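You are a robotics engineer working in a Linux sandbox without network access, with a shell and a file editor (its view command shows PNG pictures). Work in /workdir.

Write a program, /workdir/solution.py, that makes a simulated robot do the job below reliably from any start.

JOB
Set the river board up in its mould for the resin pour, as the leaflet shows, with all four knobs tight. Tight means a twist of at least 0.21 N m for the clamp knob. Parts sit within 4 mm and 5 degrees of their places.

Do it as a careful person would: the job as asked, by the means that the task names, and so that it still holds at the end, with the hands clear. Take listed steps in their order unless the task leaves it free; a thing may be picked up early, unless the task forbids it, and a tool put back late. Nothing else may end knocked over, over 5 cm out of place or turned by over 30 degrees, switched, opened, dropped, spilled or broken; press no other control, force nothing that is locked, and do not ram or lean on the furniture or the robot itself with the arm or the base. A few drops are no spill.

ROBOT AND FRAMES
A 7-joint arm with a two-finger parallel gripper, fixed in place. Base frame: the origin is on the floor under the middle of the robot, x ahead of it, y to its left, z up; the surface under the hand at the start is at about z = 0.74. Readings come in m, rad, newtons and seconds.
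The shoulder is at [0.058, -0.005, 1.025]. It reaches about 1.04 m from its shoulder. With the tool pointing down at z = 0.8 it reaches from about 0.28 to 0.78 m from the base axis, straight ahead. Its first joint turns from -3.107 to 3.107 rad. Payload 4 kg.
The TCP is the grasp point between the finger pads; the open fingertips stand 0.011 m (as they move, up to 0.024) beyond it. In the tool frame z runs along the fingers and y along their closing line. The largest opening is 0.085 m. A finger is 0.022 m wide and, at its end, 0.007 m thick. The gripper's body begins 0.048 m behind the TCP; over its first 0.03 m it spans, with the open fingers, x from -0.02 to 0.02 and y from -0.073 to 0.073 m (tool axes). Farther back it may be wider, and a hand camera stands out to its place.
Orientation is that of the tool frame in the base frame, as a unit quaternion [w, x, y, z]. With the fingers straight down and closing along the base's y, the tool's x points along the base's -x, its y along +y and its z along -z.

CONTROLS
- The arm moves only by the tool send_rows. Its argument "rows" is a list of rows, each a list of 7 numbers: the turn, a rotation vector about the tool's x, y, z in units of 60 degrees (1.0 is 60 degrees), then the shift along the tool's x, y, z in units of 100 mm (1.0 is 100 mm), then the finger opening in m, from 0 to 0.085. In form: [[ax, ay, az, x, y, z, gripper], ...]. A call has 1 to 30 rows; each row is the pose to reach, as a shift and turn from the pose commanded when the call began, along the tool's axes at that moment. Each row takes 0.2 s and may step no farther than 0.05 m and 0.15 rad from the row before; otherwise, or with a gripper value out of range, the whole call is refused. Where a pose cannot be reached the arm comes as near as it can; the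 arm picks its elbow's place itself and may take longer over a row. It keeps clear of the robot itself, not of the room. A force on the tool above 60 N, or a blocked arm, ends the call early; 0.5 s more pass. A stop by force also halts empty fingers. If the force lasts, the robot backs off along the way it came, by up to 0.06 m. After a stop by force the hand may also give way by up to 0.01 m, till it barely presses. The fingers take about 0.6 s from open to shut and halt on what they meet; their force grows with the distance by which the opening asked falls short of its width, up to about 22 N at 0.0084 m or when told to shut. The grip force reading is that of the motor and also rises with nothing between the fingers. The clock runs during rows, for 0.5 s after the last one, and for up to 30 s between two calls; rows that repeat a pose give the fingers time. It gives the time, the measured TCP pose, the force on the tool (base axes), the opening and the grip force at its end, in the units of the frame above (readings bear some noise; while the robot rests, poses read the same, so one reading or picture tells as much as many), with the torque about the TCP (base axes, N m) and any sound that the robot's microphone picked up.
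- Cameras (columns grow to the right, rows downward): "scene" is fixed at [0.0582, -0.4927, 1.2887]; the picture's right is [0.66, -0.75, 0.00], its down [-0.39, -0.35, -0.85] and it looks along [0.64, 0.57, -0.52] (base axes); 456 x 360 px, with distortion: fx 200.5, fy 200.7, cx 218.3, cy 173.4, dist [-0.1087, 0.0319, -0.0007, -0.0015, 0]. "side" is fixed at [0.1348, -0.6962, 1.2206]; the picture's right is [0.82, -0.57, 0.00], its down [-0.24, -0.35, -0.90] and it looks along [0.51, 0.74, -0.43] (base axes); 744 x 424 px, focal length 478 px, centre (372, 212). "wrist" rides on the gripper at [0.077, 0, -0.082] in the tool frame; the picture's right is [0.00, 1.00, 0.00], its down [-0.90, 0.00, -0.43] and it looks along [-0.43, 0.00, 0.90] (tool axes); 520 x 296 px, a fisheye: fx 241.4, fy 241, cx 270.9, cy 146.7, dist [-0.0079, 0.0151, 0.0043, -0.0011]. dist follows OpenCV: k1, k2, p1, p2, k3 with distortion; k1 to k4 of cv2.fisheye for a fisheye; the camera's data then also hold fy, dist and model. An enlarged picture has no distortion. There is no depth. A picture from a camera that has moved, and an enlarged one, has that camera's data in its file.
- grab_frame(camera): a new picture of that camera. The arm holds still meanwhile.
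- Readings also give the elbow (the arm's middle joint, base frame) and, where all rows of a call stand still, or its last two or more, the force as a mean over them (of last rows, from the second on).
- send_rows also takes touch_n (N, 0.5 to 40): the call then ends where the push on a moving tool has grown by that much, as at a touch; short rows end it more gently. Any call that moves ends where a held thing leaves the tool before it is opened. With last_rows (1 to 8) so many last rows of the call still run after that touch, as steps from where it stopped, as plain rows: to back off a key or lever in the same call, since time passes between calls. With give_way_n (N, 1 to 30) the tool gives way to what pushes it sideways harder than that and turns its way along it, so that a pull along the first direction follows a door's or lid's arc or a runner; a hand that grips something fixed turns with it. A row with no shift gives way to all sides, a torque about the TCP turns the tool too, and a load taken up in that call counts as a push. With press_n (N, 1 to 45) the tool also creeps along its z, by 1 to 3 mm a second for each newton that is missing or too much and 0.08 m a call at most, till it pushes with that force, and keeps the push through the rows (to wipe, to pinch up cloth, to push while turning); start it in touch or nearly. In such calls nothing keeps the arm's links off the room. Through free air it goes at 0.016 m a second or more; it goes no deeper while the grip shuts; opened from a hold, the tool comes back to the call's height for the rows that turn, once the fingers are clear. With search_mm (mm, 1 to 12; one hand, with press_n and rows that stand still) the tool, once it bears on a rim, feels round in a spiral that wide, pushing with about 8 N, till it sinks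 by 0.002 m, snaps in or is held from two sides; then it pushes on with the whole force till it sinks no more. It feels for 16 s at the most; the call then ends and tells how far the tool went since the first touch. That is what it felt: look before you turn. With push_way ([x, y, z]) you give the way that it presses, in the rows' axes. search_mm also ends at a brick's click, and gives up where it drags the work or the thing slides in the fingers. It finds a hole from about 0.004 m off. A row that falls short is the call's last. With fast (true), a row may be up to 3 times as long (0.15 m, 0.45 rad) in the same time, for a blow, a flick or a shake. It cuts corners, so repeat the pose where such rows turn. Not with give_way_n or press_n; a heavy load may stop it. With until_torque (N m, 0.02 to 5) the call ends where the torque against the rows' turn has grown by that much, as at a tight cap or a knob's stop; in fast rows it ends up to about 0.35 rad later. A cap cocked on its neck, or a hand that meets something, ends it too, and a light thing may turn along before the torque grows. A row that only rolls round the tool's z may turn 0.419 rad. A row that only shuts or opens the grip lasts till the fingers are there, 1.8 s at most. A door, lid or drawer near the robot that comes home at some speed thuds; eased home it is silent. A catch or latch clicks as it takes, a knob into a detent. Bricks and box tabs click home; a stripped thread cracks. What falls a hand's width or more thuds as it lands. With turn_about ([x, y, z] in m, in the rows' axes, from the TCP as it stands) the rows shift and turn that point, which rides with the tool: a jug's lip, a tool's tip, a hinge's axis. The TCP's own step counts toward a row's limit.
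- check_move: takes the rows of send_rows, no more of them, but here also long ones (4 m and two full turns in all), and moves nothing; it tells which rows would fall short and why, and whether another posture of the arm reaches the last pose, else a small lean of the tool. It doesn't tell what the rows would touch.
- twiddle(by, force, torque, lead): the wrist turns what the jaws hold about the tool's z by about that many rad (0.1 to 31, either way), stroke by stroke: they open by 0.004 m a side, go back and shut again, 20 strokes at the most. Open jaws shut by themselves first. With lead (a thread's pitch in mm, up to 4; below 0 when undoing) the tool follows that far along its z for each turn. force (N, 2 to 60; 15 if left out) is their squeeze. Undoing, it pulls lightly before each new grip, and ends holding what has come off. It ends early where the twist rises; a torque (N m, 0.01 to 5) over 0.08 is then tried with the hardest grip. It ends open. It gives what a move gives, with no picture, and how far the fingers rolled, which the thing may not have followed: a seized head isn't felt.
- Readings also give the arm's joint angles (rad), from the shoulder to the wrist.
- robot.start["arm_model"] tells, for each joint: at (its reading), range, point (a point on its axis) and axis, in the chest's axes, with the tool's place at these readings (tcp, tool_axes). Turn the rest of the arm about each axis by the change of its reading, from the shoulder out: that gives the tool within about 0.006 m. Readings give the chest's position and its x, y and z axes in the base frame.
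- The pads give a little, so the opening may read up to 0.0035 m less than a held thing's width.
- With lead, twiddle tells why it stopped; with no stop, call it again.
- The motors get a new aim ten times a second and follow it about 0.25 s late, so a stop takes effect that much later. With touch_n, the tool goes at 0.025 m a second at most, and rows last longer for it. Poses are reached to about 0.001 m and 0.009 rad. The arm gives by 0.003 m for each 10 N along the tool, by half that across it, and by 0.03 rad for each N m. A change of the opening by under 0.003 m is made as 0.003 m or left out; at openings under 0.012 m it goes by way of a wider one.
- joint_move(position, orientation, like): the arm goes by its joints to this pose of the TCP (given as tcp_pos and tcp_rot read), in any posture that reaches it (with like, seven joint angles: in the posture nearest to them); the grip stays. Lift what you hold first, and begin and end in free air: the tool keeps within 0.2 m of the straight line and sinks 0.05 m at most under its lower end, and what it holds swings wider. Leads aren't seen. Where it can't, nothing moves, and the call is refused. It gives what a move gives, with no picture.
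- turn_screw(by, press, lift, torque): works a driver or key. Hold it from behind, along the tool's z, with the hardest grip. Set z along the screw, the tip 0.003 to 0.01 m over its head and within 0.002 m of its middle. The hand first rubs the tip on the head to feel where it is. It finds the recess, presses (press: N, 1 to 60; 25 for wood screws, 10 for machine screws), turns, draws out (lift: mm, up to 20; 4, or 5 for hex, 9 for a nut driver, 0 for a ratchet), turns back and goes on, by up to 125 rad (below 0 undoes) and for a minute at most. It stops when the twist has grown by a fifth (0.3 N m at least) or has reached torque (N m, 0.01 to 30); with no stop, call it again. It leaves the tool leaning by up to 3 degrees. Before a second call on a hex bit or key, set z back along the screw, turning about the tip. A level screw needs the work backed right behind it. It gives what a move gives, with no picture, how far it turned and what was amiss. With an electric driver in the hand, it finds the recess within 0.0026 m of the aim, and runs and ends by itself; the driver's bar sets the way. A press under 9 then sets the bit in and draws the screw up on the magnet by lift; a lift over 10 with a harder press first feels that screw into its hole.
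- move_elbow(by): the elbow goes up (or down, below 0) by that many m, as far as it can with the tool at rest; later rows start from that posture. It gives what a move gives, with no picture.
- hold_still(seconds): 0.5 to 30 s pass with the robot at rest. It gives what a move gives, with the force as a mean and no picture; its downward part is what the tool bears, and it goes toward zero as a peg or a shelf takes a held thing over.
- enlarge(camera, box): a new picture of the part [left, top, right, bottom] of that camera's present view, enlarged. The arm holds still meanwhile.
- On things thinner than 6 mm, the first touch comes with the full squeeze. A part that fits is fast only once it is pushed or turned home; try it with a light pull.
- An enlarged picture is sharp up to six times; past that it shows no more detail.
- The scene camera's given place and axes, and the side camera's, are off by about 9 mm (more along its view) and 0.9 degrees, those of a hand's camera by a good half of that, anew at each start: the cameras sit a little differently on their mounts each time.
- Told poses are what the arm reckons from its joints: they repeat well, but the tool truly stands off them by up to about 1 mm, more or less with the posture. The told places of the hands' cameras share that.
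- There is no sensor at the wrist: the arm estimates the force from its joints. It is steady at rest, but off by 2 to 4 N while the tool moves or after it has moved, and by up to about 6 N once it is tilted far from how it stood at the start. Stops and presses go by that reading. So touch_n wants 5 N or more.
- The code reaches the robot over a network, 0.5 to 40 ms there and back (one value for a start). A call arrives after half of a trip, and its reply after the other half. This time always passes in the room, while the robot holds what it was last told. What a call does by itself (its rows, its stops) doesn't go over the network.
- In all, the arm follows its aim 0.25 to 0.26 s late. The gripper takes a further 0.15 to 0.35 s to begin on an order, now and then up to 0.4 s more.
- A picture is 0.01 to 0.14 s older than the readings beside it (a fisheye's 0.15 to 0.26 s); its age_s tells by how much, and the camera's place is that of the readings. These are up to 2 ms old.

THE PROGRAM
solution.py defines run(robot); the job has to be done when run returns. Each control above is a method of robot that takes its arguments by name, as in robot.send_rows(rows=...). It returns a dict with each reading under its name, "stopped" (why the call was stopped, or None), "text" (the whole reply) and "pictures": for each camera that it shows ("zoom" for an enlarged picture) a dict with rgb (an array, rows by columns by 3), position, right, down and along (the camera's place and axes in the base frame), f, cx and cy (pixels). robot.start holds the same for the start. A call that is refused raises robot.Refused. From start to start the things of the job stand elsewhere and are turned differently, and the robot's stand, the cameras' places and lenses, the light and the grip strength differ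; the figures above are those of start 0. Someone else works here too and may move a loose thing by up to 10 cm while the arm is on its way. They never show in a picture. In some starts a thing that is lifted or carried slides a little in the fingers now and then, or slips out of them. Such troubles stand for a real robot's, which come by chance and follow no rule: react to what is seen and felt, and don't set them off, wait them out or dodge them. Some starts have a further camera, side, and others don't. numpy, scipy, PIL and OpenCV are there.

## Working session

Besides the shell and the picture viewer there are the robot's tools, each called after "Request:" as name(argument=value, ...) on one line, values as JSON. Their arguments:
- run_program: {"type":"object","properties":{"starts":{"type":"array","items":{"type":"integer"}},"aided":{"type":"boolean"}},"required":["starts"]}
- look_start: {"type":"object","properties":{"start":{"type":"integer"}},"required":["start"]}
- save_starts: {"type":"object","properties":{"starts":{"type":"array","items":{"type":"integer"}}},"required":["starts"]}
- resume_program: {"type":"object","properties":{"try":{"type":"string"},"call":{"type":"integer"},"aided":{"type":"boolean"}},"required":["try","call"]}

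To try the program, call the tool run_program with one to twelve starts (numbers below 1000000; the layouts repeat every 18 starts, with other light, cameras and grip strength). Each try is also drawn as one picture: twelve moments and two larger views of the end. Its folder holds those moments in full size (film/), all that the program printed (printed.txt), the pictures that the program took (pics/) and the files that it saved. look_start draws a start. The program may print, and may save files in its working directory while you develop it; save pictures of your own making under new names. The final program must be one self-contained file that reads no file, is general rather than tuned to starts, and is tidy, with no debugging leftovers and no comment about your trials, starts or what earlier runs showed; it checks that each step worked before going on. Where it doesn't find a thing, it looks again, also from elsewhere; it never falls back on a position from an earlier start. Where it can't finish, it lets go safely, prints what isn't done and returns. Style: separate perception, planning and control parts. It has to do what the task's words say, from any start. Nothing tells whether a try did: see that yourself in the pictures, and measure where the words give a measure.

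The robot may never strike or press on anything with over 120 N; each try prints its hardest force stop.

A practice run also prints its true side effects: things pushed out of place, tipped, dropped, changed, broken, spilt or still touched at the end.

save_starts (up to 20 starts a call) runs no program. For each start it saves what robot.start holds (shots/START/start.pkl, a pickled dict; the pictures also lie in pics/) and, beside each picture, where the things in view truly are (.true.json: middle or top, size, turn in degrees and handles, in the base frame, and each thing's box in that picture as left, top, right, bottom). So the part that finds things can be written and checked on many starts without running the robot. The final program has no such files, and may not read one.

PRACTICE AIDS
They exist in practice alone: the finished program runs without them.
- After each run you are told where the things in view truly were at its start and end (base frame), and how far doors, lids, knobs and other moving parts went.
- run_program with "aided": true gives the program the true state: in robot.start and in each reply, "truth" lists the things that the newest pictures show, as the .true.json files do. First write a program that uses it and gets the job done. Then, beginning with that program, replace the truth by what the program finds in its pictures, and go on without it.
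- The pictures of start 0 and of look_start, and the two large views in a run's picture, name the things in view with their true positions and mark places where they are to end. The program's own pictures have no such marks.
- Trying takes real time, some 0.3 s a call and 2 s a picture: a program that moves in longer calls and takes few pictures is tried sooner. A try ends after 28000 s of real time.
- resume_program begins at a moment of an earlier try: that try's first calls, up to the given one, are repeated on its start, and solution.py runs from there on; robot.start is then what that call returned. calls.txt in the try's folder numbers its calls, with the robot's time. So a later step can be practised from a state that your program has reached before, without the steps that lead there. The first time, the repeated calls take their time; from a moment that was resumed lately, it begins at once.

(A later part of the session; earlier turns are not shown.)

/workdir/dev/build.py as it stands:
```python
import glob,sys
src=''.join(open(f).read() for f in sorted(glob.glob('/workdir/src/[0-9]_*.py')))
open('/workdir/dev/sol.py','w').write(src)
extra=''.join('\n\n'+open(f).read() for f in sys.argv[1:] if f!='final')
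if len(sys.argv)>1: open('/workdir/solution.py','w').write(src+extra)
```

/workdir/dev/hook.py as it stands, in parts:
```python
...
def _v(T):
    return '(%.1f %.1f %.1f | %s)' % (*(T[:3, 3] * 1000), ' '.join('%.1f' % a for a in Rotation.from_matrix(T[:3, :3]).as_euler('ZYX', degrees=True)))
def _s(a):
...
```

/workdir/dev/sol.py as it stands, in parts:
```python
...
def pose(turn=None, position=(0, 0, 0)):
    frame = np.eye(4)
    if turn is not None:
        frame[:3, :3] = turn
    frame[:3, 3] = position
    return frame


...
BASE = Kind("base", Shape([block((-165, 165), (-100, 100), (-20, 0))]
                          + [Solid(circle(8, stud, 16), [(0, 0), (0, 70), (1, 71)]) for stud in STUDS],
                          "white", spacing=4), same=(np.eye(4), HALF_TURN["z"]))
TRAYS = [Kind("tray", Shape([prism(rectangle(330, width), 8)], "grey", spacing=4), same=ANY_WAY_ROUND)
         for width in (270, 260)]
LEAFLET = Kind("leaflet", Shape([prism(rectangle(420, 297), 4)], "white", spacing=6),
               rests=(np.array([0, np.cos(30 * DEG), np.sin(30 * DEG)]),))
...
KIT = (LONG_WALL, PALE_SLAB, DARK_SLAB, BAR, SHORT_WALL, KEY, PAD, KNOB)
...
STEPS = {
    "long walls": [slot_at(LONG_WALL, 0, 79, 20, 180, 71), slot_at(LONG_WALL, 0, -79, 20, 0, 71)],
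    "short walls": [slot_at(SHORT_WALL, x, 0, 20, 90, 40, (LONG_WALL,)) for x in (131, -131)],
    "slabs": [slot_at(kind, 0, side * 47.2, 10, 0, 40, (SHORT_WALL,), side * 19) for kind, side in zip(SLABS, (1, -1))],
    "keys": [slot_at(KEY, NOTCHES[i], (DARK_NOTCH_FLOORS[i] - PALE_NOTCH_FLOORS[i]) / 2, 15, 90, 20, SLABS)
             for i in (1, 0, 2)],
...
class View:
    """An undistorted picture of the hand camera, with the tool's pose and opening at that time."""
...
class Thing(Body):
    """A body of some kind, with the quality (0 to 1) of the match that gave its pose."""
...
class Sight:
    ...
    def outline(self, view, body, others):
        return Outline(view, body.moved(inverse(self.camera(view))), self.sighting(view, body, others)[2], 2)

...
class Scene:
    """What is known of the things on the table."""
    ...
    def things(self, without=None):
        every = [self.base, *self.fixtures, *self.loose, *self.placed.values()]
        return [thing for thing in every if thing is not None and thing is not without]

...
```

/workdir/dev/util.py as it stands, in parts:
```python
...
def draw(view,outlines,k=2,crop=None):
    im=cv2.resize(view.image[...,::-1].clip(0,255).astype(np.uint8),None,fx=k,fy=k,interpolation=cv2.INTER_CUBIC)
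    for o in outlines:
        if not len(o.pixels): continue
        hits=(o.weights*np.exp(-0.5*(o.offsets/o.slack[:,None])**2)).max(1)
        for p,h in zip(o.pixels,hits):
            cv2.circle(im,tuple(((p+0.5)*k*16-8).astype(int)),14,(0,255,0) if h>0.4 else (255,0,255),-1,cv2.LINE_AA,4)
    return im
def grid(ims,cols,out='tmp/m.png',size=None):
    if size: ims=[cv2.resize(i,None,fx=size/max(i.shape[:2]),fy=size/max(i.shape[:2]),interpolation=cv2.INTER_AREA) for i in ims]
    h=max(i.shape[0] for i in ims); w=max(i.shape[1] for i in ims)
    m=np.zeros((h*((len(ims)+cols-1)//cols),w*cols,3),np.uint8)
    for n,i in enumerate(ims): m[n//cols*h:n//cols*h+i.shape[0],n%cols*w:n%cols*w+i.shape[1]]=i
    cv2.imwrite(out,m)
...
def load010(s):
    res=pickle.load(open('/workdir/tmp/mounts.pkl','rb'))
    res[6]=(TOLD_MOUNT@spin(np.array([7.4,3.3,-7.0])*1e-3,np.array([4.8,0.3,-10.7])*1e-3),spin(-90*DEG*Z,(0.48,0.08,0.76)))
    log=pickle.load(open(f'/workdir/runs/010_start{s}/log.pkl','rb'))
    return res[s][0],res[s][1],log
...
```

```bash
cd /workdir; sed -n '1,135p' runs/011_start0/log.txt | cut -c1-230
```

```text
   0    0.0  > explore [] 
   1    7.4   . joint_move 0  (392.2 -239.2 1097.1 | -35.1 -10.2 -179.9) w85.3 F [-0.7  1.7  0. ] q [0.  1.6 1.3 0. ]  
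   4   10.7   . send_rows 7  (513.1 -414.7 1089.3 | -42.3 -18.1 180.0) w85.3 F [-1.   2.4  0.4] q [0.1 1.1 1.2 0. ]  
   7   14.6   . send_rows 10  (656.3 -131.9 1089.3 | -11.8 -18.0 179.7) w85.3 F [-1.7  0.9  0.9] q [-0.   1.1  1.2 -0. ]  
  10   18.3   . send_rows 10  (639.4 185.0 1088.9 | 17.8 -18.0 180.0) w85.3 F [-0.4  0.7 -0.3] q [-0.2  1.1  1.2 -0.1]  
  13   22.1   . send_rows 10  (466.4 450.0 1088.4 | 48.0 -18.1 -179.9) w85.3 F [0.  1.3 0.2] q [-0.4  1.1  1.2 -0.1]  
  16   25.0   . send_rows 6  (346.7 283.7 1096.7 | 44.7 -10.2 -180.0) w85.3 F [-0.7  0.8  0.7] q [-0.4  1.6  1.3 -0. ]  
  19   28.7   . send_rows 9  (464.7 30.5 1096.9 | 4.8 -10.1 -179.7) w85.3 F [-2.1  1.4  0.4] q [-0.   1.6  1.3  0. ]  
  21   29.8   < search [base [v3 v6 v9 v12 v15 v18 v21] [[0.1200 -0.6500] [0.9800 0.9200]] [] 1 [0]] -> [] 1.3s
  21   29.8   < search [leaflet [v3 v6 v9 v12 v15 v18 v21] [[0.1200 -0.6500] [0.9800 0.9200]] [] 1] -> [leaflet(871.6 68.6 873.0 | -90.1 -0.1 60.0)q0.77] 0.8s
  21   29.8   < search [tray [v3 v6 v9 v12 v15 v18 v21] [[0.1200 -0.6500] [0.9800 0.9200]] [leaflet(871.6 68.6 873.0 | -90.1 -0.1 60.0)q0.77] 2 [0]] -> [tray(686.0 80.5 742.7 | 88.6 0.5 -0.1)q0.37] 1.0s
  21   29.8   < search [tray [v3 v6 v9 v12 v15 v18 v21] [[0.1200 -0.6500] [0.9800 0.9200]] [leaflet(871.6 68.6 873.0 | -90.1 -0.1 60.0)q0.77] 2 [0]] -> [tray(609.6 398.9 742.3 | 178.3 0.2 0.1)q0.39 tray(681.0 80.7 742.7 | 88.6 0.5
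  22   36.0   . send_rows 7  (427.9 -178.5 1096.8 | -25.2 -9.9 180.0) w85.3 F [0.3 0.9 0. ] q [0.2 1.6 1.3 0. ]  
  25   39.2   . send_rows 7  (576.9 -329.2 1088.7 | -31.9 -18.0 -179.9) w85.3 F [0.3 2.4 1.4] q [0.3 1.1 1.2 0.1]  
  28   43.1   . send_rows 10  (669.3 -26.3 1089.3 | -2.2 -18.1 179.9) w85.3 F [-0.9  2.9 -0.2] q [0.1 1.1 1.2 0. ]  
  31   47.0   . send_rows 10  (597.7 283.2 1088.6 | 27.8 -17.8 -179.8) w85.3 F [0.1 0.5 0.5] q [-0.1  1.1  1.2 -0. ]  
  34   50.8   . send_rows 10  (381.9 514.0 1088.7 | 57.9 -17.9 179.8) w85.3 F [0.6 1.7 1.4] q [-0.2  1.1  1.2 -0.1]  
  37   53.7   . send_rows 6  (291.6 329.2 1096.7 | 54.9 -10.3 -179.9) w85.3 F [-0.4  2.9  0.8] q [-0.2  1.6  1.3 -0. ]  
  40   57.2   . send_rows 9  (452.1 100.7 1096.3 | 15.0 -10.2 -179.8) w85.3 F [-1.5  3.5  0.5] q [0.1 1.6 1.3 0. ]  
  42   58.3   < search [base [v24 v27 v30 v33 v36 v39 v42] [[0.1200 -0.6500] [0.9800 0.9200]] [] 1 [0]] -> [] 1.3s
  42   58.3   < search [leaflet [v24 v27 v30 v33 v36 v39 v42] [[0.1200 -0.6500] [0.9800 0.9200]] [] 1] -> [leaflet(869.4 69.1 873.3 | -89.5 0.3 59.9)q0.72] 0.8s
  42   58.3   < search [tray [v24 v27 v30 v33 v36 v39 v42] [[0.1200 -0.6500] [0.9800 0.9200]] [leaflet(869.4 69.1 873.3 | -89.5 0.3 59.9)q0.72] 2 [0]] -> [] 1.0s
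  42   58.3   < search [tray [v24 v27 v30 v33 v36 v39 v42] [[0.1200 -0.6500] [0.9800 0.9200]] [leaflet(869.4 69.1 873.3 | -89.5 0.3 59.9)q0.72] 2 [0]] -> [tray(681.2 79.8 744.0 | 88.6 0.1 -0.1)q0.40 tray(606.2 399.5 743.5 | 178.0 
  43   65.7   . send_rows 12  (345.8 -293.9 1096.8 | -45.0 -10.1 180.0) w85.3 F [-0.4  3.   1.3] q [0.6 1.6 1.3 0.1]  
  46   68.8   . send_rows 7  (434.6 -487.3 1088.7 | -52.2 -17.9 -179.9) w85.3 F [-0.9  2.  -0.3] q [0.6 1.1 1.3 0.2]  
  49   72.7   . send_rows 10  (625.2 -234.1 1089.1 | -22.1 -18.1 179.7) w85.3 F [-1.4  1.4  0.5] q [0.5 1.1 1.2 0.2]  
  52   76.6   . send_rows 10  (663.5 80.7 1089.1 | 8.0 -18.0 -179.9) w85.3 F [-0.6  1.6  0.9] q [0.3 1.1 1.2 0.1]  
  55   80.3   . send_rows 10  (540.3 371.8 1089.1 | 38.0 -18.0 -179.9) w85.3 F [-0.8  2.4 -0.3] q [0.2 1.1 1.2 0.1]  
  58   83.2   . send_rows 6  (391.5 228.9 1096.6 | 35.1 -10.2 179.9) w85.3 F [ 0.4  3.  -0.6] q [0.2 1.6 1.3 0. ]  
  61   87.0   . send_rows 9  (464.3 -40.4 1096.4 | -4.8 -9.9 180.0) w85.3 F [-0.9  2.8  1. ] q [0.5 1.6 1.3 0.1]  
  63   88.1   < search [base [v45 v48 v51 v54 v57 v60 v63] [[0.1200 -0.6500] [0.9800 0.9200]] [] 1 [0]] -> [base(650.6 79.2 758.5 | 88.6 0.2 -0.1)q0.35] 1.4s
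  63   88.1   < search [leaflet [v45 v48 v51 v54 v57 v60 v63] [[0.1200 -0.6500] [0.9800 0.9200]] [base(650.6 79.2 758.5 | 88.6 0.2 -0.1)q0.35] 1] -> [leaflet(865.6 74.6 874.4 | -90.5 0.0 60.0)q0.50] 0.9s
  63   88.1   < search [tray [v45 v48 v51 v54 v57 v60 v63] [[0.1200 -0.6500] [0.9800 0.9200]] [base(650.6 79.2 758.5 | 88.6 0.2 -0.1)q0.35 leaflet(865.6 74.6 874.4 | -90.5 0.0 60.0)q0.50] 2 [0]] -> [tray(598.9 -241.2 742.5 | -0.4 
  63   88.1   < search [tray [v45 v48 v51 v54 v57 v60 v63] [[0.1200 -0.6500] [0.9800 0.9200]] [base(650.6 79.2 758.5 | 88.6 0.2 -0.1)q0.35 leaflet(865.6 74.6 874.4 | -90.5 0.0 60.0)q0.50] 2 [0]] -> [tray(598.8 -246.1 741.7 | -0.5 
  64   94.8   . send_rows 7  (593.2 71.0 993.4 | 8.0 -12.0 179.9) w85.3 F [-1.5  1.7  1.3] q [0.4 1.5 1.  0.2]  
  65   95.6   . move_elbow 0 {'by': 0.3} (593.0 70.9 993.2 | 8.0 -12.0 180.0) w85.3 F [-1.6  1.5  1.5] q [0.4 1.5 1.  0.2]  
  68   98.5   . send_rows 5  (719.8 88.2 878.0 | 8.0 0.1 179.9) w85.3 F [-0.7  2.1  0. ] q [0.3 0.8 1.4 0.1]  
  70   99.6   < calibrate [base(650.6 79.2 758.5 | 88.6 0.2 -0.1)q0.35 v67 v70] -> base(650.6 84.5 759.1 | 88.9 -0.0 0.0)q0.86 0.3s
  70   99.6   < search [leaflet [v45 v48 v51 v54 v57 v60 v63] [[0.1200 -0.6500] [0.9800 0.9200]] [base(650.6 84.5 759.1 | -91.1 0.0 -0.0)q0.86] 1] -> [leaflet(866.6 73.1 873.6 | -90.1 -0.2 59.9)q0.73] 0.9s
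  70   99.6   < search [tray [v45 v48 v51 v54 v57 v60 v63] [[0.1200 -0.6500] [0.9800 0.9200]] [base(650.6 84.5 759.1 | -91.1 0.0 -0.0)q0.86 leaflet(866.6 73.1 873.6 | -90.1 -0.2 59.9)q0.73] 2 [0]] -> [tray(599.7 -239.0 741.9 | 0.0
  70   99.6   < search [tray [v45 v48 v51 v54 v57 v60 v63] [[0.1200 -0.6500] [0.9800 0.9200]] [base(650.6 84.5 759.1 | -91.1 0.0 -0.0)q0.86 leaflet(866.6 73.1 873.6 | -90.1 -0.2 59.9)q0.73] 2 [0]] -> [tray(606.4 403.0 742.3 | 178.
  70   99.6  < explore  -> [[v45 v48 v51 v54 v57 v60 v63] v67] 17.6s
  70   99.6  < check_slot [slot long wall[ 0. 79.] [v67]] -> long wall(729.8 82.9 779.1 | 88.9 -0.0 -0.0)q0.05 0.0s
  70   99.6  < check_slot [slot long wall[  0. -79.] [v67]] -> long wall(571.5 85.9 779.1 | -91.1 -0.0 -0.0)q0.06 0.0s
  70   99.6  < check_slot [slot short wall[131.   0.] [v67]] -> short wall(648.2 -46.3 779.1 | -1.1 0.0 0.0)q0.00 0.0s
  70   99.6  < check_slot [slot short wall[-131.    0.] [v67]] -> short wall(653.1 215.6 779.1 | -1.1 0.0 -0.0)q0.00 0.0s
  70   99.6  < check_slot [slot pale slab[ 0. 47.] [v67]] -> pale slab(697.4 83.6 769.1 | -91.2 0.0 0.0)q0.00 0.1s
  70   99.6  < check_slot [slot dark slab[  0. -47.] [v67]] -> dark slab(602.8 85.4 769.1 | -91.2 -0.0 0.0)q0.00 0.1s
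  70   99.6  < check_slot [slot key[0. 3.] [v67]] -> key(653.3 84.4 774.1 | -1.0 -0.0 0.0)q0.00 0.0s
  70   99.6  < check_slot [slot key[-48.  -3.] [v67]] -> key(648.3 132.5 774.1 | -1.0 -0.0 -0.0)q0.00 0.0s
  70   99.6  < check_slot [slot key[48.  6.] [v67]] -> key(655.3 36.3 774.1 | -1.0 -0.0 0.0)q0.00 0.0s
  70   99.6  < check_slot [slot pad[95. 47.] [v67]] -> pad(696.1 -11.4 789.1 | -91.1 0.0 0.0)q0.00 0.0s
  70   99.6  < check_slot [slot pad[-95.  47.] [v67]] -> pad(699.6 179.3 789.1 | -91.1 0.0 0.0)q0.00 0.0s
  70   99.6  < check_slot [slot pad[ 95. -47.] [v67]] -> pad(599.5 -10.4 789.1 | -91.1 0.0 0.0)q0.00 0.0s
  70   99.6  < check_slot [slot pad[-95. -47.] [v67]] -> pad(605.4 180.6 789.1 | -91.1 0.0 0.0)q0.00 0.0s
  70   99.6  < check_slot [slot bar[95.  0.] [v67]] -> bar(647.8 -10.2 807.1 | -0.4 0.0 0.0)q0.10 0.0s
  70   99.6  < check_slot [slot bar[-95.   0.] [v67]] -> bar(651.2 180.1 807.1 | -1.8 0.0 -0.0)q0.10 0.0s
  70   99.6  < check_slot [slot knob[95. 79.] [v67]] -> knob(728.2 -10.7 828.0 | -91.1 0.0 0.0)q0.05 0.0s
  70   99.6  < check_slot [slot knob[-95.  79.] [v67]] -> knob(731.9 177.1 828.0 | -91.1 -0.0 -0.0)q0.06 0.0s
  70   99.6  < check_slot [slot knob[ 95. -79.] [v67]] -> knob(570.8 -10.0 828.1 | -91.1 0.0 -0.0)q0.04 0.0s
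  70   99.6  < check_slot [slot knob[-95. -79.] [v67]] -> knob(575.5 181.4 828.0 | -91.1 -0.0 0.0)q0.05 0.0s
  70   99.6  < search [long wall [v45 v48 v51 v54 v57 v60 v63] [[0.1200 -0.6500] [0.9800 0.9200]] [base(650.6 84.5 759.1 | -91.1 0.0 -0.0)q0.86 leaflet(866.6 73.1 873.6 | -90.1 -0.2 59.9)q0.73 tray(599.7 -239.0 741.9 | 0.0 -0.0 0.
  70   99.6  < search [pale slab [v45 v48 v51 v54 v57 v60 v63] [[0.1200 -0.6500] [0.9800 0.9200]] [base(650.6 84.5 759.1 | -91.1 0.0 -0.0)q0.86 leaflet(866.6 73.1 873.6 | -90.1 -0.2 59.9)q0.73 tray(599.7 -239.0 741.9 | 0.0 -0.0 0.
  70   99.6  < search [dark slab [v45 v48 v51 v54 v57 v60 v63] [[0.1200 -0.6500] [0.9800 0.9200]] [base(650.6 84.5 759.1 | -91.1 0.0 -0.0)q0.86 leaflet(866.6 73.1 873.6 | -90.1 -0.2 59.9)q0.73 tray(599.7 -239.0 741.9 | 0.0 -0.0 0.
  70   99.6  < search [bar [v45 v48 v51 v54 v57 v60 v63] [[0.1200 -0.6500] [0.9800 0.9200]] [base(650.6 84.5 759.1 | -91.1 0.0 -0.0)q0.86 leaflet(866.6 73.1 873.6 | -90.1 -0.2 59.9)q0.73 tray(599.7 -239.0 741.9 | 0.0 -0.0 0.1)q0.5
  70   99.6  < search [short wall [v45 v48 v51 v54 v57 v60 v63] [[0.1200 -0.6500] [0.9800 0.9200]] [base(650.6 84.5 759.1 | -91.1 0.0 -0.0)q0.86 leaflet(866.6 73.1 873.6 | -90.1 -0.2 59.9)q0.73 tray(599.7 -239.0 741.9 | 0.0 -0.0 0
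  70   99.6  < search [key [v45 v48 v51 v54 v57 v60 v63] [[0.1200 -0.6500] [0.9800 0.9200]] [base(650.6 84.5 759.1 | -91.1 0.0 -0.0)q0.86 leaflet(866.6 73.1 873.6 | -90.1 -0.2 59.9)q0.73 tray(599.7 -239.0 741.9 | 0.0 -0.0 0.1)q0.5
  70   99.6  < search [pad [v45 v48 v51 v54 v57 v60 v63] [[0.1200 -0.6500] [0.9800 0.9200]] [base(650.6 84.5 759.1 | -91.1 0.0 -0.0)q0.86 leaflet(866.6 73.1 873.6 | -90.1 -0.2 59.9)q0.73 tray(599.7 -239.0 741.9 | 0.0 -0.0 0.1)q0.5
  70   99.6  < search [knob [v45 v48 v51 v54 v57 v60 v63] [[0.1200 -0.6500] [0.9800 0.9200]] [base(650.6 84.5 759.1 | -91.1 0.0 -0.0)q0.86 leaflet(866.6 73.1 873.6 | -90.1 -0.2 59.9)q0.73 tray(599.7 -239.0 741.9 | 0.0 -0.0 0.1)q0.
  70   99.6  > fill [slot long wall[ 0. 79.]] 
  70   99.6   > inspect [long wall(609.1 513.9 767.8 | -1.4 0.0 -0.0)q0.86] 
  71  123.3    . send_rows 14  (538.9 503.0 985.7 | 43.1 -12.0 179.8) w85.3 F [-0.1  0.4  1.6] q [0.3 0.8 1.3 0. ]  
  74  125.4    . send_rows 2  (593.4 445.4 985.9 | 43.3 -12.0 -179.9) w85.3 F [-0.3  2.4  0.9] q [0.3 0.8 1.3 0.2]  
  76  126.5    review [v73 v76] long wall(609.3 513.6 768.2 | -1.4 -0.0 -0.0)q0.70 gone [] 0.3s
  76  126.5   < inspect  -> [v73 v76] 0.5s
  76  126.5   < transfer [long wall(609.3 513.6 768.2 | -1.4 -0.0 -0.0)q0.70 [(729.6 83.0 779.1 | 88.9 -0.0 0.0) (729.6 83.0 779.1 | -91.1 0.0 180.0)] 0.5236 0.0800] -> transfer[pickup[(-5.0 0.0 18.6 | 0.0 -15.0 180.0) w18.0 b26 o
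  76  126.5   > pick [long wall(609.3 513.6 768.2 | -1.4 -0.0 -0.0)q0.70 pickup[(-5.0 0.0 18.6 | 0.0 -15.0 180.0) w18.0 b26 o40.0 c1.13] [v73 v76]] 
  77  128.7    . send_rows 1  (594.0 444.7 986.0 | 43.2 -12.1 179.9) w40.3 F [0.1 2.3 0.9] q [0.3 0.8 1.3 0.2]  
  78  130.9    . send_rows 8  (592.2 514.4 835.3 | -1.5 -15.1 179.8) w40.3 F [0.5 0.9 1.6] q [ 0.5  0.7  1.2 -0.8]  
  81  133.1    . send_rows 1  (595.6 513.9 819.8 | -1.3 -15.1 179.7) w40.3 F [-0.6  2.  -0.2] q [ 0.5  0.7  1.2 -0.8]  
  82  135.4    . send_rows 9 {'touch_n': 8} (604.1 513.0 786.7 | -1.4 -15.1 179.8) w40.3 F [-0.8  1.1  1. ] q [ 0.5  0.7  1.1 -0.8]  
  83  136.8    . send_rows 1  (604.3 513.5 787.0 | -1.4 -15.1 179.8) w18.0 F [-0.6  1.4  1. ] q [ 0.5  0.7  1.1 -0.8]  
  84  137.9    . send_rows 3  (604.4 512.9 811.6 | -1.4 -15.0 179.7) w18.0 F [-1.8  1.7 -0.1] q [ 0.5  0.6  1.2 -0.8]  
  84  137.9   > insert [slot long wall[ 0. 79.] transfer[pickup[(-5.0 0.0 18.6 | 0.0 -15.0 180.0) w18.0 b26 o40.0 c1.13] goal(729.6 83.0 779.1 | 88.9 -0.0 0.0) o28.0 c1.22]] 
  85  142.0    . send_rows 17  (699.8 78.4 880.7 | 88.3 -14.9 -179.9) w18.0 F [ 0.2  1.8 -1.4] q [0.  0.9 1.3 1.6]  
  87  143.2    < in_hand [long wall(-0.0 0.0 19.3 | 0.0 -15.0 180.0)q0.00 v87] -> long wall(-0.7 0.0 20.2 | -0.0 -14.4 -180.0)q0.94 0.0s
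  87  143.2    < measure_mould [[v87] [Body(shape=<<run_path>.Shape object at 0x7f5d6e963850>, pose=array([[ 0.018, -1.   ,  0.001,  0.7  ],
       [ 1.   ,  0.018, -0.009,  0.083],
       [ 0.009,  0.001,  1.   ,  0.861],
       [ 0.   , ]] -> True 0.0s
  88  144.0    . send_rows 1  (730.1 78.7 882.3 | 88.9 -14.5 180.0) w18.0 F [ 0.2  1.4 -0.2] q [0.  0.7 1.4 1.6]  
  88  144.0    > lower [(729.9 79.0 799.4 | 89.0 -14.4 180.0) 0.0710] 
  89  145.0     . send_rows 2  (729.7 78.0 874.4 | 88.9 -14.5 180.0) w18.0 F [-0.4  0.8  0.1] q [0.  0.8 1.4 1.6]  
  90  145.9     . send_rows 2  (729.9 79.8 874.4 | 88.9 -14.5 180.0) w18.0 F [-0.2  0.8  0.1] q [0.  0.8 1.4 1.6]  
  91  146.8     . send_rows 2  (729.8 78.4 873.6 | 88.9 -14.5 180.0) w18.0 F [-0.3  0.8  0.3] q [0.  0.8 1.4 1.6]  
  92  147.8     . send_rows 2  (730.1 79.3 875.2 | 88.9 -14.5 180.0) w18.0 F [-0.3  1.4  0.1] q [0.  0.8 1.4 1.6]  
  93  150.2     . send_rows 20 {'touch_n': 10} (730.2 79.5 855.4 | 88.9 -15.0 180.0) w18.0 F [-1.9  2.   1.3] q [0.  0.8 1.3 1.6] stopped in row 9: the force on the tool changed by as much as was asked; the commanded pose now lies
  93  150.2    < lower  -> 0.0560 0.0s
  94  151.3    . send_rows 3  (729.8 79.1 881.5 | 89.0 -14.2 179.9) w18.0 F [-1.3  1.6 -0.6] q [0.  0.7 1.4 1.6]  
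  95  152.2    . send_rows 1  (699.6 79.4 882.3 | 89.0 -14.2 179.9) w18.0 F [-0.8  0.8 -1.3] q [0.  0.9 1.3 1.6]  
  97  153.3    < in_hand [long wall(-0.7 0.0 20.2 | -0.0 -14.4 -180.0)q0.94 v97] -> long wall(-0.7 0.0 20.2 | -0.0 -14.1 -180.0)q0.95 0.0s
  97  153.3    < measure_mould [[v97] [Body(shape=<<run_path>.Shape object at 0x7f5d6e963850>, pose=array([[ 0.018, -1.   , -0.002,  0.7  ],
       [ 1.   ,  0.018, -0.001,  0.083],
       [ 0.001, -0.002,  1.   ,  0.862],
       [ 0.   , ]] -> True 0.1s
  98  154.2    . send_rows 1  (729.1 79.4 881.5 | 88.8 -13.9 -179.8) w18.0 F [-0.6  0.6 -1.7] q [0.  0.7 1.4 1.6]  
  98  154.2    > lower [(729.6 78.8 799.4 | 89.0 -14.1 180.0) 0.0710] 
  99  155.2     . send_rows 2  (729.6 79.2 874.8 | 88.8 -13.9 -179.8) w18.0 F [-0.8 -0.3 -0.8] q [0.  0.7 1.4 1.6]  
 100  159.7     . send_rows 20 {'touch_n': 10} (729.7 79.0 799.6 | 89.0 -14.3 -179.9) w18.0 F [-2.2  1.1  4.7] q [-0.   0.8  1.2  1.6]  
 100  159.7    < lower  -> 0.0002 0.0s
 100  159.7   > release [0.0280] 
 101  161.3    . send_rows 1  (729.6 79.0 799.6 | 89.0 -14.3 -179.9) w28.4 F [-0.9  1.7  0.5] q [-0.   0.8  1.2  1.6]  
 102  162.6    . send_rows 4  (729.8 66.1 845.1 | 89.1 -14.0 179.6) w28.4 F [-0.5  1.9  0.3] q [-0.   0.8  1.3  1.6]  
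 102  162.6   < release  -> long wall(729.7 83.4 779.8 | 89.1 -0.2 0.1)q0.00 0.0s
 102  162.6   > look_at_mould [] 
 103  166.4    . send_rows 16  (593.0 76.5 984.7 | 8.5 -12.1 -179.7) w28.4 F [-0.2  1.7  1. ] q [0.4 1.5 1.  0.2]  
 104  167.2    . move_elbow 0 {'by': 0.3} (593.2 76.1 984.1 | 8.6 -12.0 -179.9) w28.4 F [-0.3  1.7  0.9] q [0.4 1.5 1.  0.2]  
 106  168.4    < measure_mould [[v106] [] 0.0020] -> True 0.1s
 106  168.4   < look_at_mould  -> [v106] 0.2s
 106  168.4   < check_slot [slot long wall[ 0. 79.] [v106]] -> long wall(730.1 83.0 780.1 | 89.1 -0.0 0.0)q0.77 0.1s
 106  168.4  > fill [slot long wall[  0. -79.]] 
 106  168.4   > inspect [long wall(607.8 464.8 768.0 | -1.4 0.0 -0.1)q0.82] 
 107  171.6    . send_rows 12  (537.1 457.8 984.8 | 40.6 -12.0 179.7) w28.4 F [-0.9  1.3  0.6] q [0.3 1.  1.2 0. ]  
 110  174.7    . send_rows 3  (588.7 397.4 985.1 | 40.7 -12.0 -179.9) w28.4 F [-0.4  2.  -0.1] q [0.2 1.  1.2 0.2]  
 112  175.8    review [v109 v112] long wall(607.9 464.7 768.0 | -1.4 -0.0 -0.0)q0.75 gone [] 0.6s
 112  175.8   < inspect  -> [v109 v112] 0.8s
 112  175.8   < transfer [long wall(607.9 464.7 768.0 | -1.4 -0.0 -0.0)q0.75 [(572.2 85.9 779.6 | -91.0 0.0 -0.0) (572.2 85.9 779.6 | 89.0 -0.0 -180.0)] 0.5236 0.0800] -> transfer[pickup[(-20.0 0.0 19.3 | 0.0 0.0 180.0) w18.0 b25 
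 112  175.8   > pick [long wall(607.9 464.7 768.0 | -1.4 -0.0 -0.0)q0.75 pickup[(-20.0 0.0 19.3 | 0.0 0.0 180.0) w18.0 b25 o40.0 c0.40] [v109 v112]] 
 113  177.9    . send_rows 1  (589.2 397.7 985.6 | 40.7 -12.0 -179.9) w40.3 F [-0.9  1.7  0.6] q [0.2 1.  1.2 0.2]  
 114  180.3    . send_rows 9  (587.1 465.9 836.9 | -1.3 0.2 179.8) w40.3 F [-0.3  2.3  2.2] q [ 0.4  0.5  1.5 -0.7]  
 117  183.1    . send_rows 1  (587.4 465.3 819.2 | -1.3 0.2 179.8) w40.3 F [-1.1  1.2  0.5] q [ 0.3  0.5  1.4 -0.6]  
 118  185.6    . send_rows 9 {'touch_n': 8} (587.1 465.4 786.0 | -1.3 0.2 179.8) w40.3 F [-1.5  2.7  0.5] q [ 0.4  0.6  1.4 -0.6]  
 119  186.8    . send_rows 1  (587.1 465.5 786.2 | -1.3 0.2 179.8) w18.0 F [-1.4  3.1  0.7] q [ 0.4  0.6  1.4 -0.6]  
 120  187.9    . send_rows 3  (587.7 464.5 811.4 | -1.3 0.3 179.8) w18.0 F [-0.9  3.  -2.5] q [ 0.4  0.5  1.4 -0.6]  
 120  187.9   > insert [slot long wall[  0. -79.] transfer[pickup[(-20.0 0.0 19.3 | 0.0 0.0 180.0) w18.0 b25 o40.0 c0.40] goal(572.2 85.9 779.6 | -91.0 0.0 -0.0) o28.0 c0.52]] 
```

```bash
cd /workdir && awk '$1>=120' runs/011_start0/log.txt | grep -E "lower|in_hand|touch_n': 10|!|release  |review|transfer \[" | sed -E 's/\[long wall\([^]]*\] -> //; s/stopped in row ([0-9]+).*/STOP\1/' | cut -c1-150 | head -70; grep -m1 "stopped in row" runs/011_start0/log.txt | cut -c120-
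```

```text
 124  194.6    < in_hand long wall(20.0 0.2 17.8 | 0.2 0.2 -180.0)q0.85 0.0s
 131  206.1    < in_hand long wall(20.0 0.1 17.7 | 0.1 0.1 -180.0)q0.86 0.0s
 138  217.6    < in_hand long wall(20.0 0.1 17.7 | 0.1 0.0 -180.0)q0.85 0.0s
 145  229.1    < in_hand long wall(20.0 0.1 17.7 | 0.0 0.1 -180.0)q0.85 0.0s
 149  235.2   ! insert the long wall didn't go in
 149  235.2  ! fill the long wall didn't go in
 151  237.8   < release  -> long wall(616.8 79.7 969.9 | 8.7 -12.1 -0.3)q0.00 0.0s
 172  265.8   review [v154 v157 v160 v163 v166 v169 v172] None gone [] 0.3s
 180  276.2    review [v176 v180] long wall(600.4 84.3 793.6 | 14.3 -12.8 -4.0)q0.75 gone [] 1.0s
 180  276.2   < transfer [long wall(600.4 84.3 793.6 | 14.3 -12.8 -4.0)q0.75 [(571.8 85.7 779.1 | -91.0 0.0 0.0) (571.8 85.7 779.1 | 89.0 -0.0 180.0)]
 191  293.3    < in_hand long wall(0.1 0.2 19.6 | -0.0 0.5 -180.0)q0.89 0.0s
 198  305.3    < in_hand long wall(0.1 0.2 19.6 | -0.0 0.4 -180.0)q0.89 0.0s
 204  315.8    < in_hand long wall(0.1 0.2 19.6 | -0.0 0.4 -180.0)q0.90 0.0s
 210  326.5    < in_hand long wall(0.1 0.1 19.6 | -0.0 0.4 -179.9)q0.90 0.0s
 213  331.7   ! insert the long wall didn't go in
 213  331.7  ! fill the long wall didn't go in
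 215  334.3   < release  -> long wall(597.7 76.4 963.9 | 8.8 -12.3 -0.2)q0.00 0.0s
 236  361.3   review [v218 v221 v224 v227 v230 v233 v236] None gone [] 0.2s
 257  402.4   review [v239 v242 v245 v248 v251 v254 v257] None gone [] 0.5s
 265  414.4    review [v261 v265] long wall(595.9 72.9 793.3 | 17.0 -12.6 -4.6)q0.76 gone [] 1.4s
 265  414.4   < transfer [long wall(595.9 72.9 793.3 | 17.0 -12.6 -4.6)q0.76 [(571.7 86.1 779.2 | -91.1 0.0 0.0) (571.7 86.1 779.2 | 88.9 -0.0 180.0)]
 276  431.5    < in_hand long wall(-0.2 0.2 19.7 | -0.0 0.1 -179.9)q0.89 0.0s
 283  443.4    < in_hand long wall(-0.2 0.2 19.7 | -0.0 0.1 -179.9)q0.89 0.0s
 289  454.0    < in_hand long wall(-0.2 0.2 19.8 | -0.0 0.2 -179.9)q0.90 0.0s
 295  464.5    < in_hand long wall(-0.1 0.2 19.9 | -0.0 0.3 -179.9)q0.90 0.0s
 298  469.7   ! insert the long wall didn't go in
 298  469.7  ! fill the long wall didn't go in
 300  472.1   < release  -> long wall(597.8 77.1 963.8 | 8.6 -12.3 -0.0)q0.00 0.0s
 321  496.7   review [v303 v306 v309 v312 v315 v318 v321] None gone [] 0.3s
 329  506.2    review [v325 v329] long wall(589.2 80.0 780.1 | 36.8 -0.0 -0.0)q0.75 gone [] 0.6s
 329  506.2   < transfer [long wall(589.2 80.0 780.1 | 36.8 -0.0 -0.0)q0.75 [(571.8 85.9 779.2 | -91.1 0.0 0.0) (571.8 85.9 779.2 | 88.9 -0.0 180.0)] 
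 341  523.4    < in_hand long wall(0.3 0.1 19.6 | 0.1 0.7 -180.0)q0.90 0.0s
 348  534.9    < in_hand long wall(0.3 0.1 19.7 | 0.0 0.8 -180.0)q0.91 0.0s
 355  546.2    < in_hand long wall(0.3 0.1 19.7 | 0.0 0.7 -180.0)q0.90 0.0s
 362  557.7    < in_hand long wall(0.3 0.1 19.7 | -0.0 0.7 -180.0)q0.90 0.0s
 366  563.8   ! insert the long wall didn't go in
 366  563.8  ! fill the long wall didn't go in
 368  566.5   < release  -> long wall(597.9 77.1 964.0 | 8.8 -12.6 0.0)q0.00 0.0s
8 1.3 1.6] stopped in row 9: the force on the tool changed by as much as was asked; the commanded pose now lies on the row's line, as far along as the tool got 
```

View /workdir/runs/011_start0/film.png

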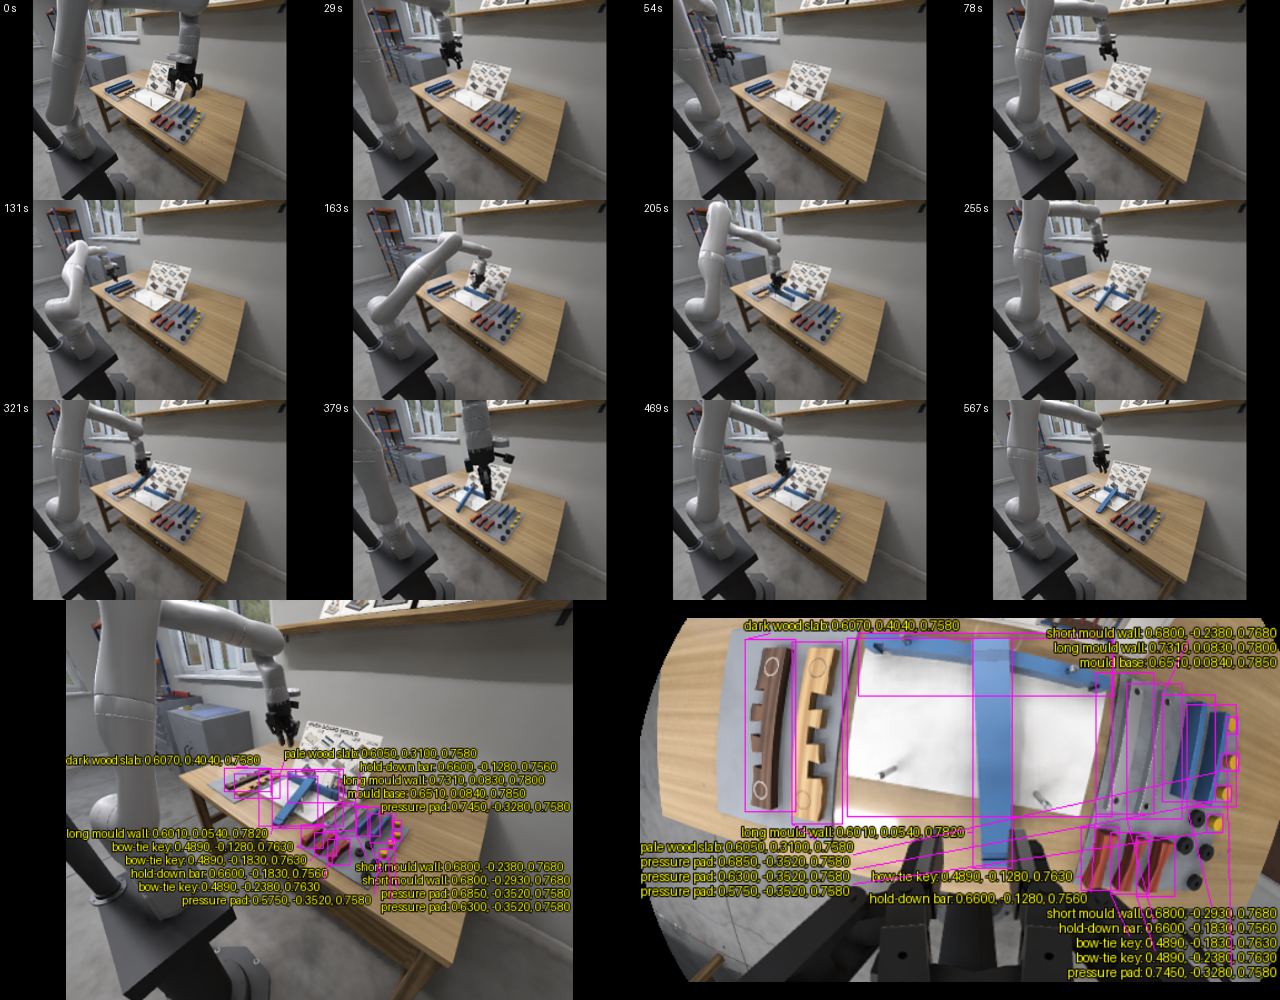

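```bash
cd /workdir && cat >> dev/util.py <<'EOF'

KINDS={k.name:k for k in (BASE,LEAFLET,*KIT)}
class Rec:
    "one logged picture, with the scene as it was known just before it"
    def __init__(s,d):
        s.d=d; s.n=d['n']; s.truth=d['truth']
    def view(s,gains=None):
        p=dict(s.d['pic']); p['rgb']=cv2.imdecode(p['rgb'],1)[...,::-1]
        g=s.d['gains'] if gains is None else gains
        v=View(p,s.d['width'],np.ones(3) if g is None else g); v.n=s.n; return v
    def scene(s):
        sc=Scene(); sc.sight.mount=s.d['mount']; sc.sight.table=s.d['table']; sc.sight.top=s.d['top']; sc.held=None
        slots=list(itertools.chain(*STEPS.values()))
        for tag,name,P,q,w in s.d['things']:
            k=KINDS.get(name) or min(TRAYS,key=lambda k:abs(k.shape.size[1]-w)); t=Thing(k.shape,P.copy(),k,q)
            if k is BASE: sc.base=t
            elif tag=='fix': sc.fixtures.append(t)
            elif tag=='loose': sc.loose.append(t)
            elif tag=='held': sc.held=t
            else: sc.placed[min((x for x in slots if x.kind is k),key=lambda x:np.linalg.norm((sc.base.pose@x.pose)[:3,3]-P[:3,3]))]=t
        return sc
def recs(run):
    f=open(glob.glob(f'/workdir/runs/{run}*')[0]+'/log.pkl','rb'); out={}
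    while True:
        try: d=pickle.load(f)
        except Exception: return out
        out[d['n']]=Rec(d)
def show(sc,v,things=None,k=1.5,label=''):
    allt=sc.things()+([Thing(sc.held.shape,v.tool@sc.held.pose,sc.held.kind)] if sc.held else [])
    O=[sc.sight.outline(v,t,allt) for t in (allt if things is None else things)]
    im=draw(v,O,k); cv2.putText(im,f'{v.n} {label}',(5,20),0,0.7,(0,0,255),2); return im
def v6(T): return '(%.1f %.1f %.1f | %s)' % (*(T[:3, 3] * 1000), ' '.join('%.1f' % a for a in Rotation.from_matrix(T[:3, :3]).as_euler('ZYX', degrees=True)))
EOF
cat > dev/show.py <<'EOF'
# show.py run cols size n1 n2 ... (n+ : draw the scene as known at the next picture; n- : no overlay)
from util import *
R=recs(sys.argv[1]); ns=sorted(R); ims=[]
for a in sys.argv[4:]:
    n=int(a.strip('+-')); n=min(ns,key=lambda x:abs(x-n)); v=R[n].view()
    sc=R[ns[min(ns.index(n)+1,len(ns)-1)] if a.endswith('+') else n].scene()
    ims.append(show(sc,v,[] if a.endswith('-') else None))
grid(ims,int(sys.argv[2]),size=int(sys.argv[3]))
EOF
python dev/show.py 011 3 620 80 87 106+ 124 127 191; awk '$1>=121 && $1<=131' runs/011_start0/log.txt | grep measure -A3 | grep -o -- '-> .*'
```

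```text
-> [v128] 0.2s
-> long wall(20.0 0.1 17.7 | 0.1 0.1 -180.0)q0.86 0.0s
```

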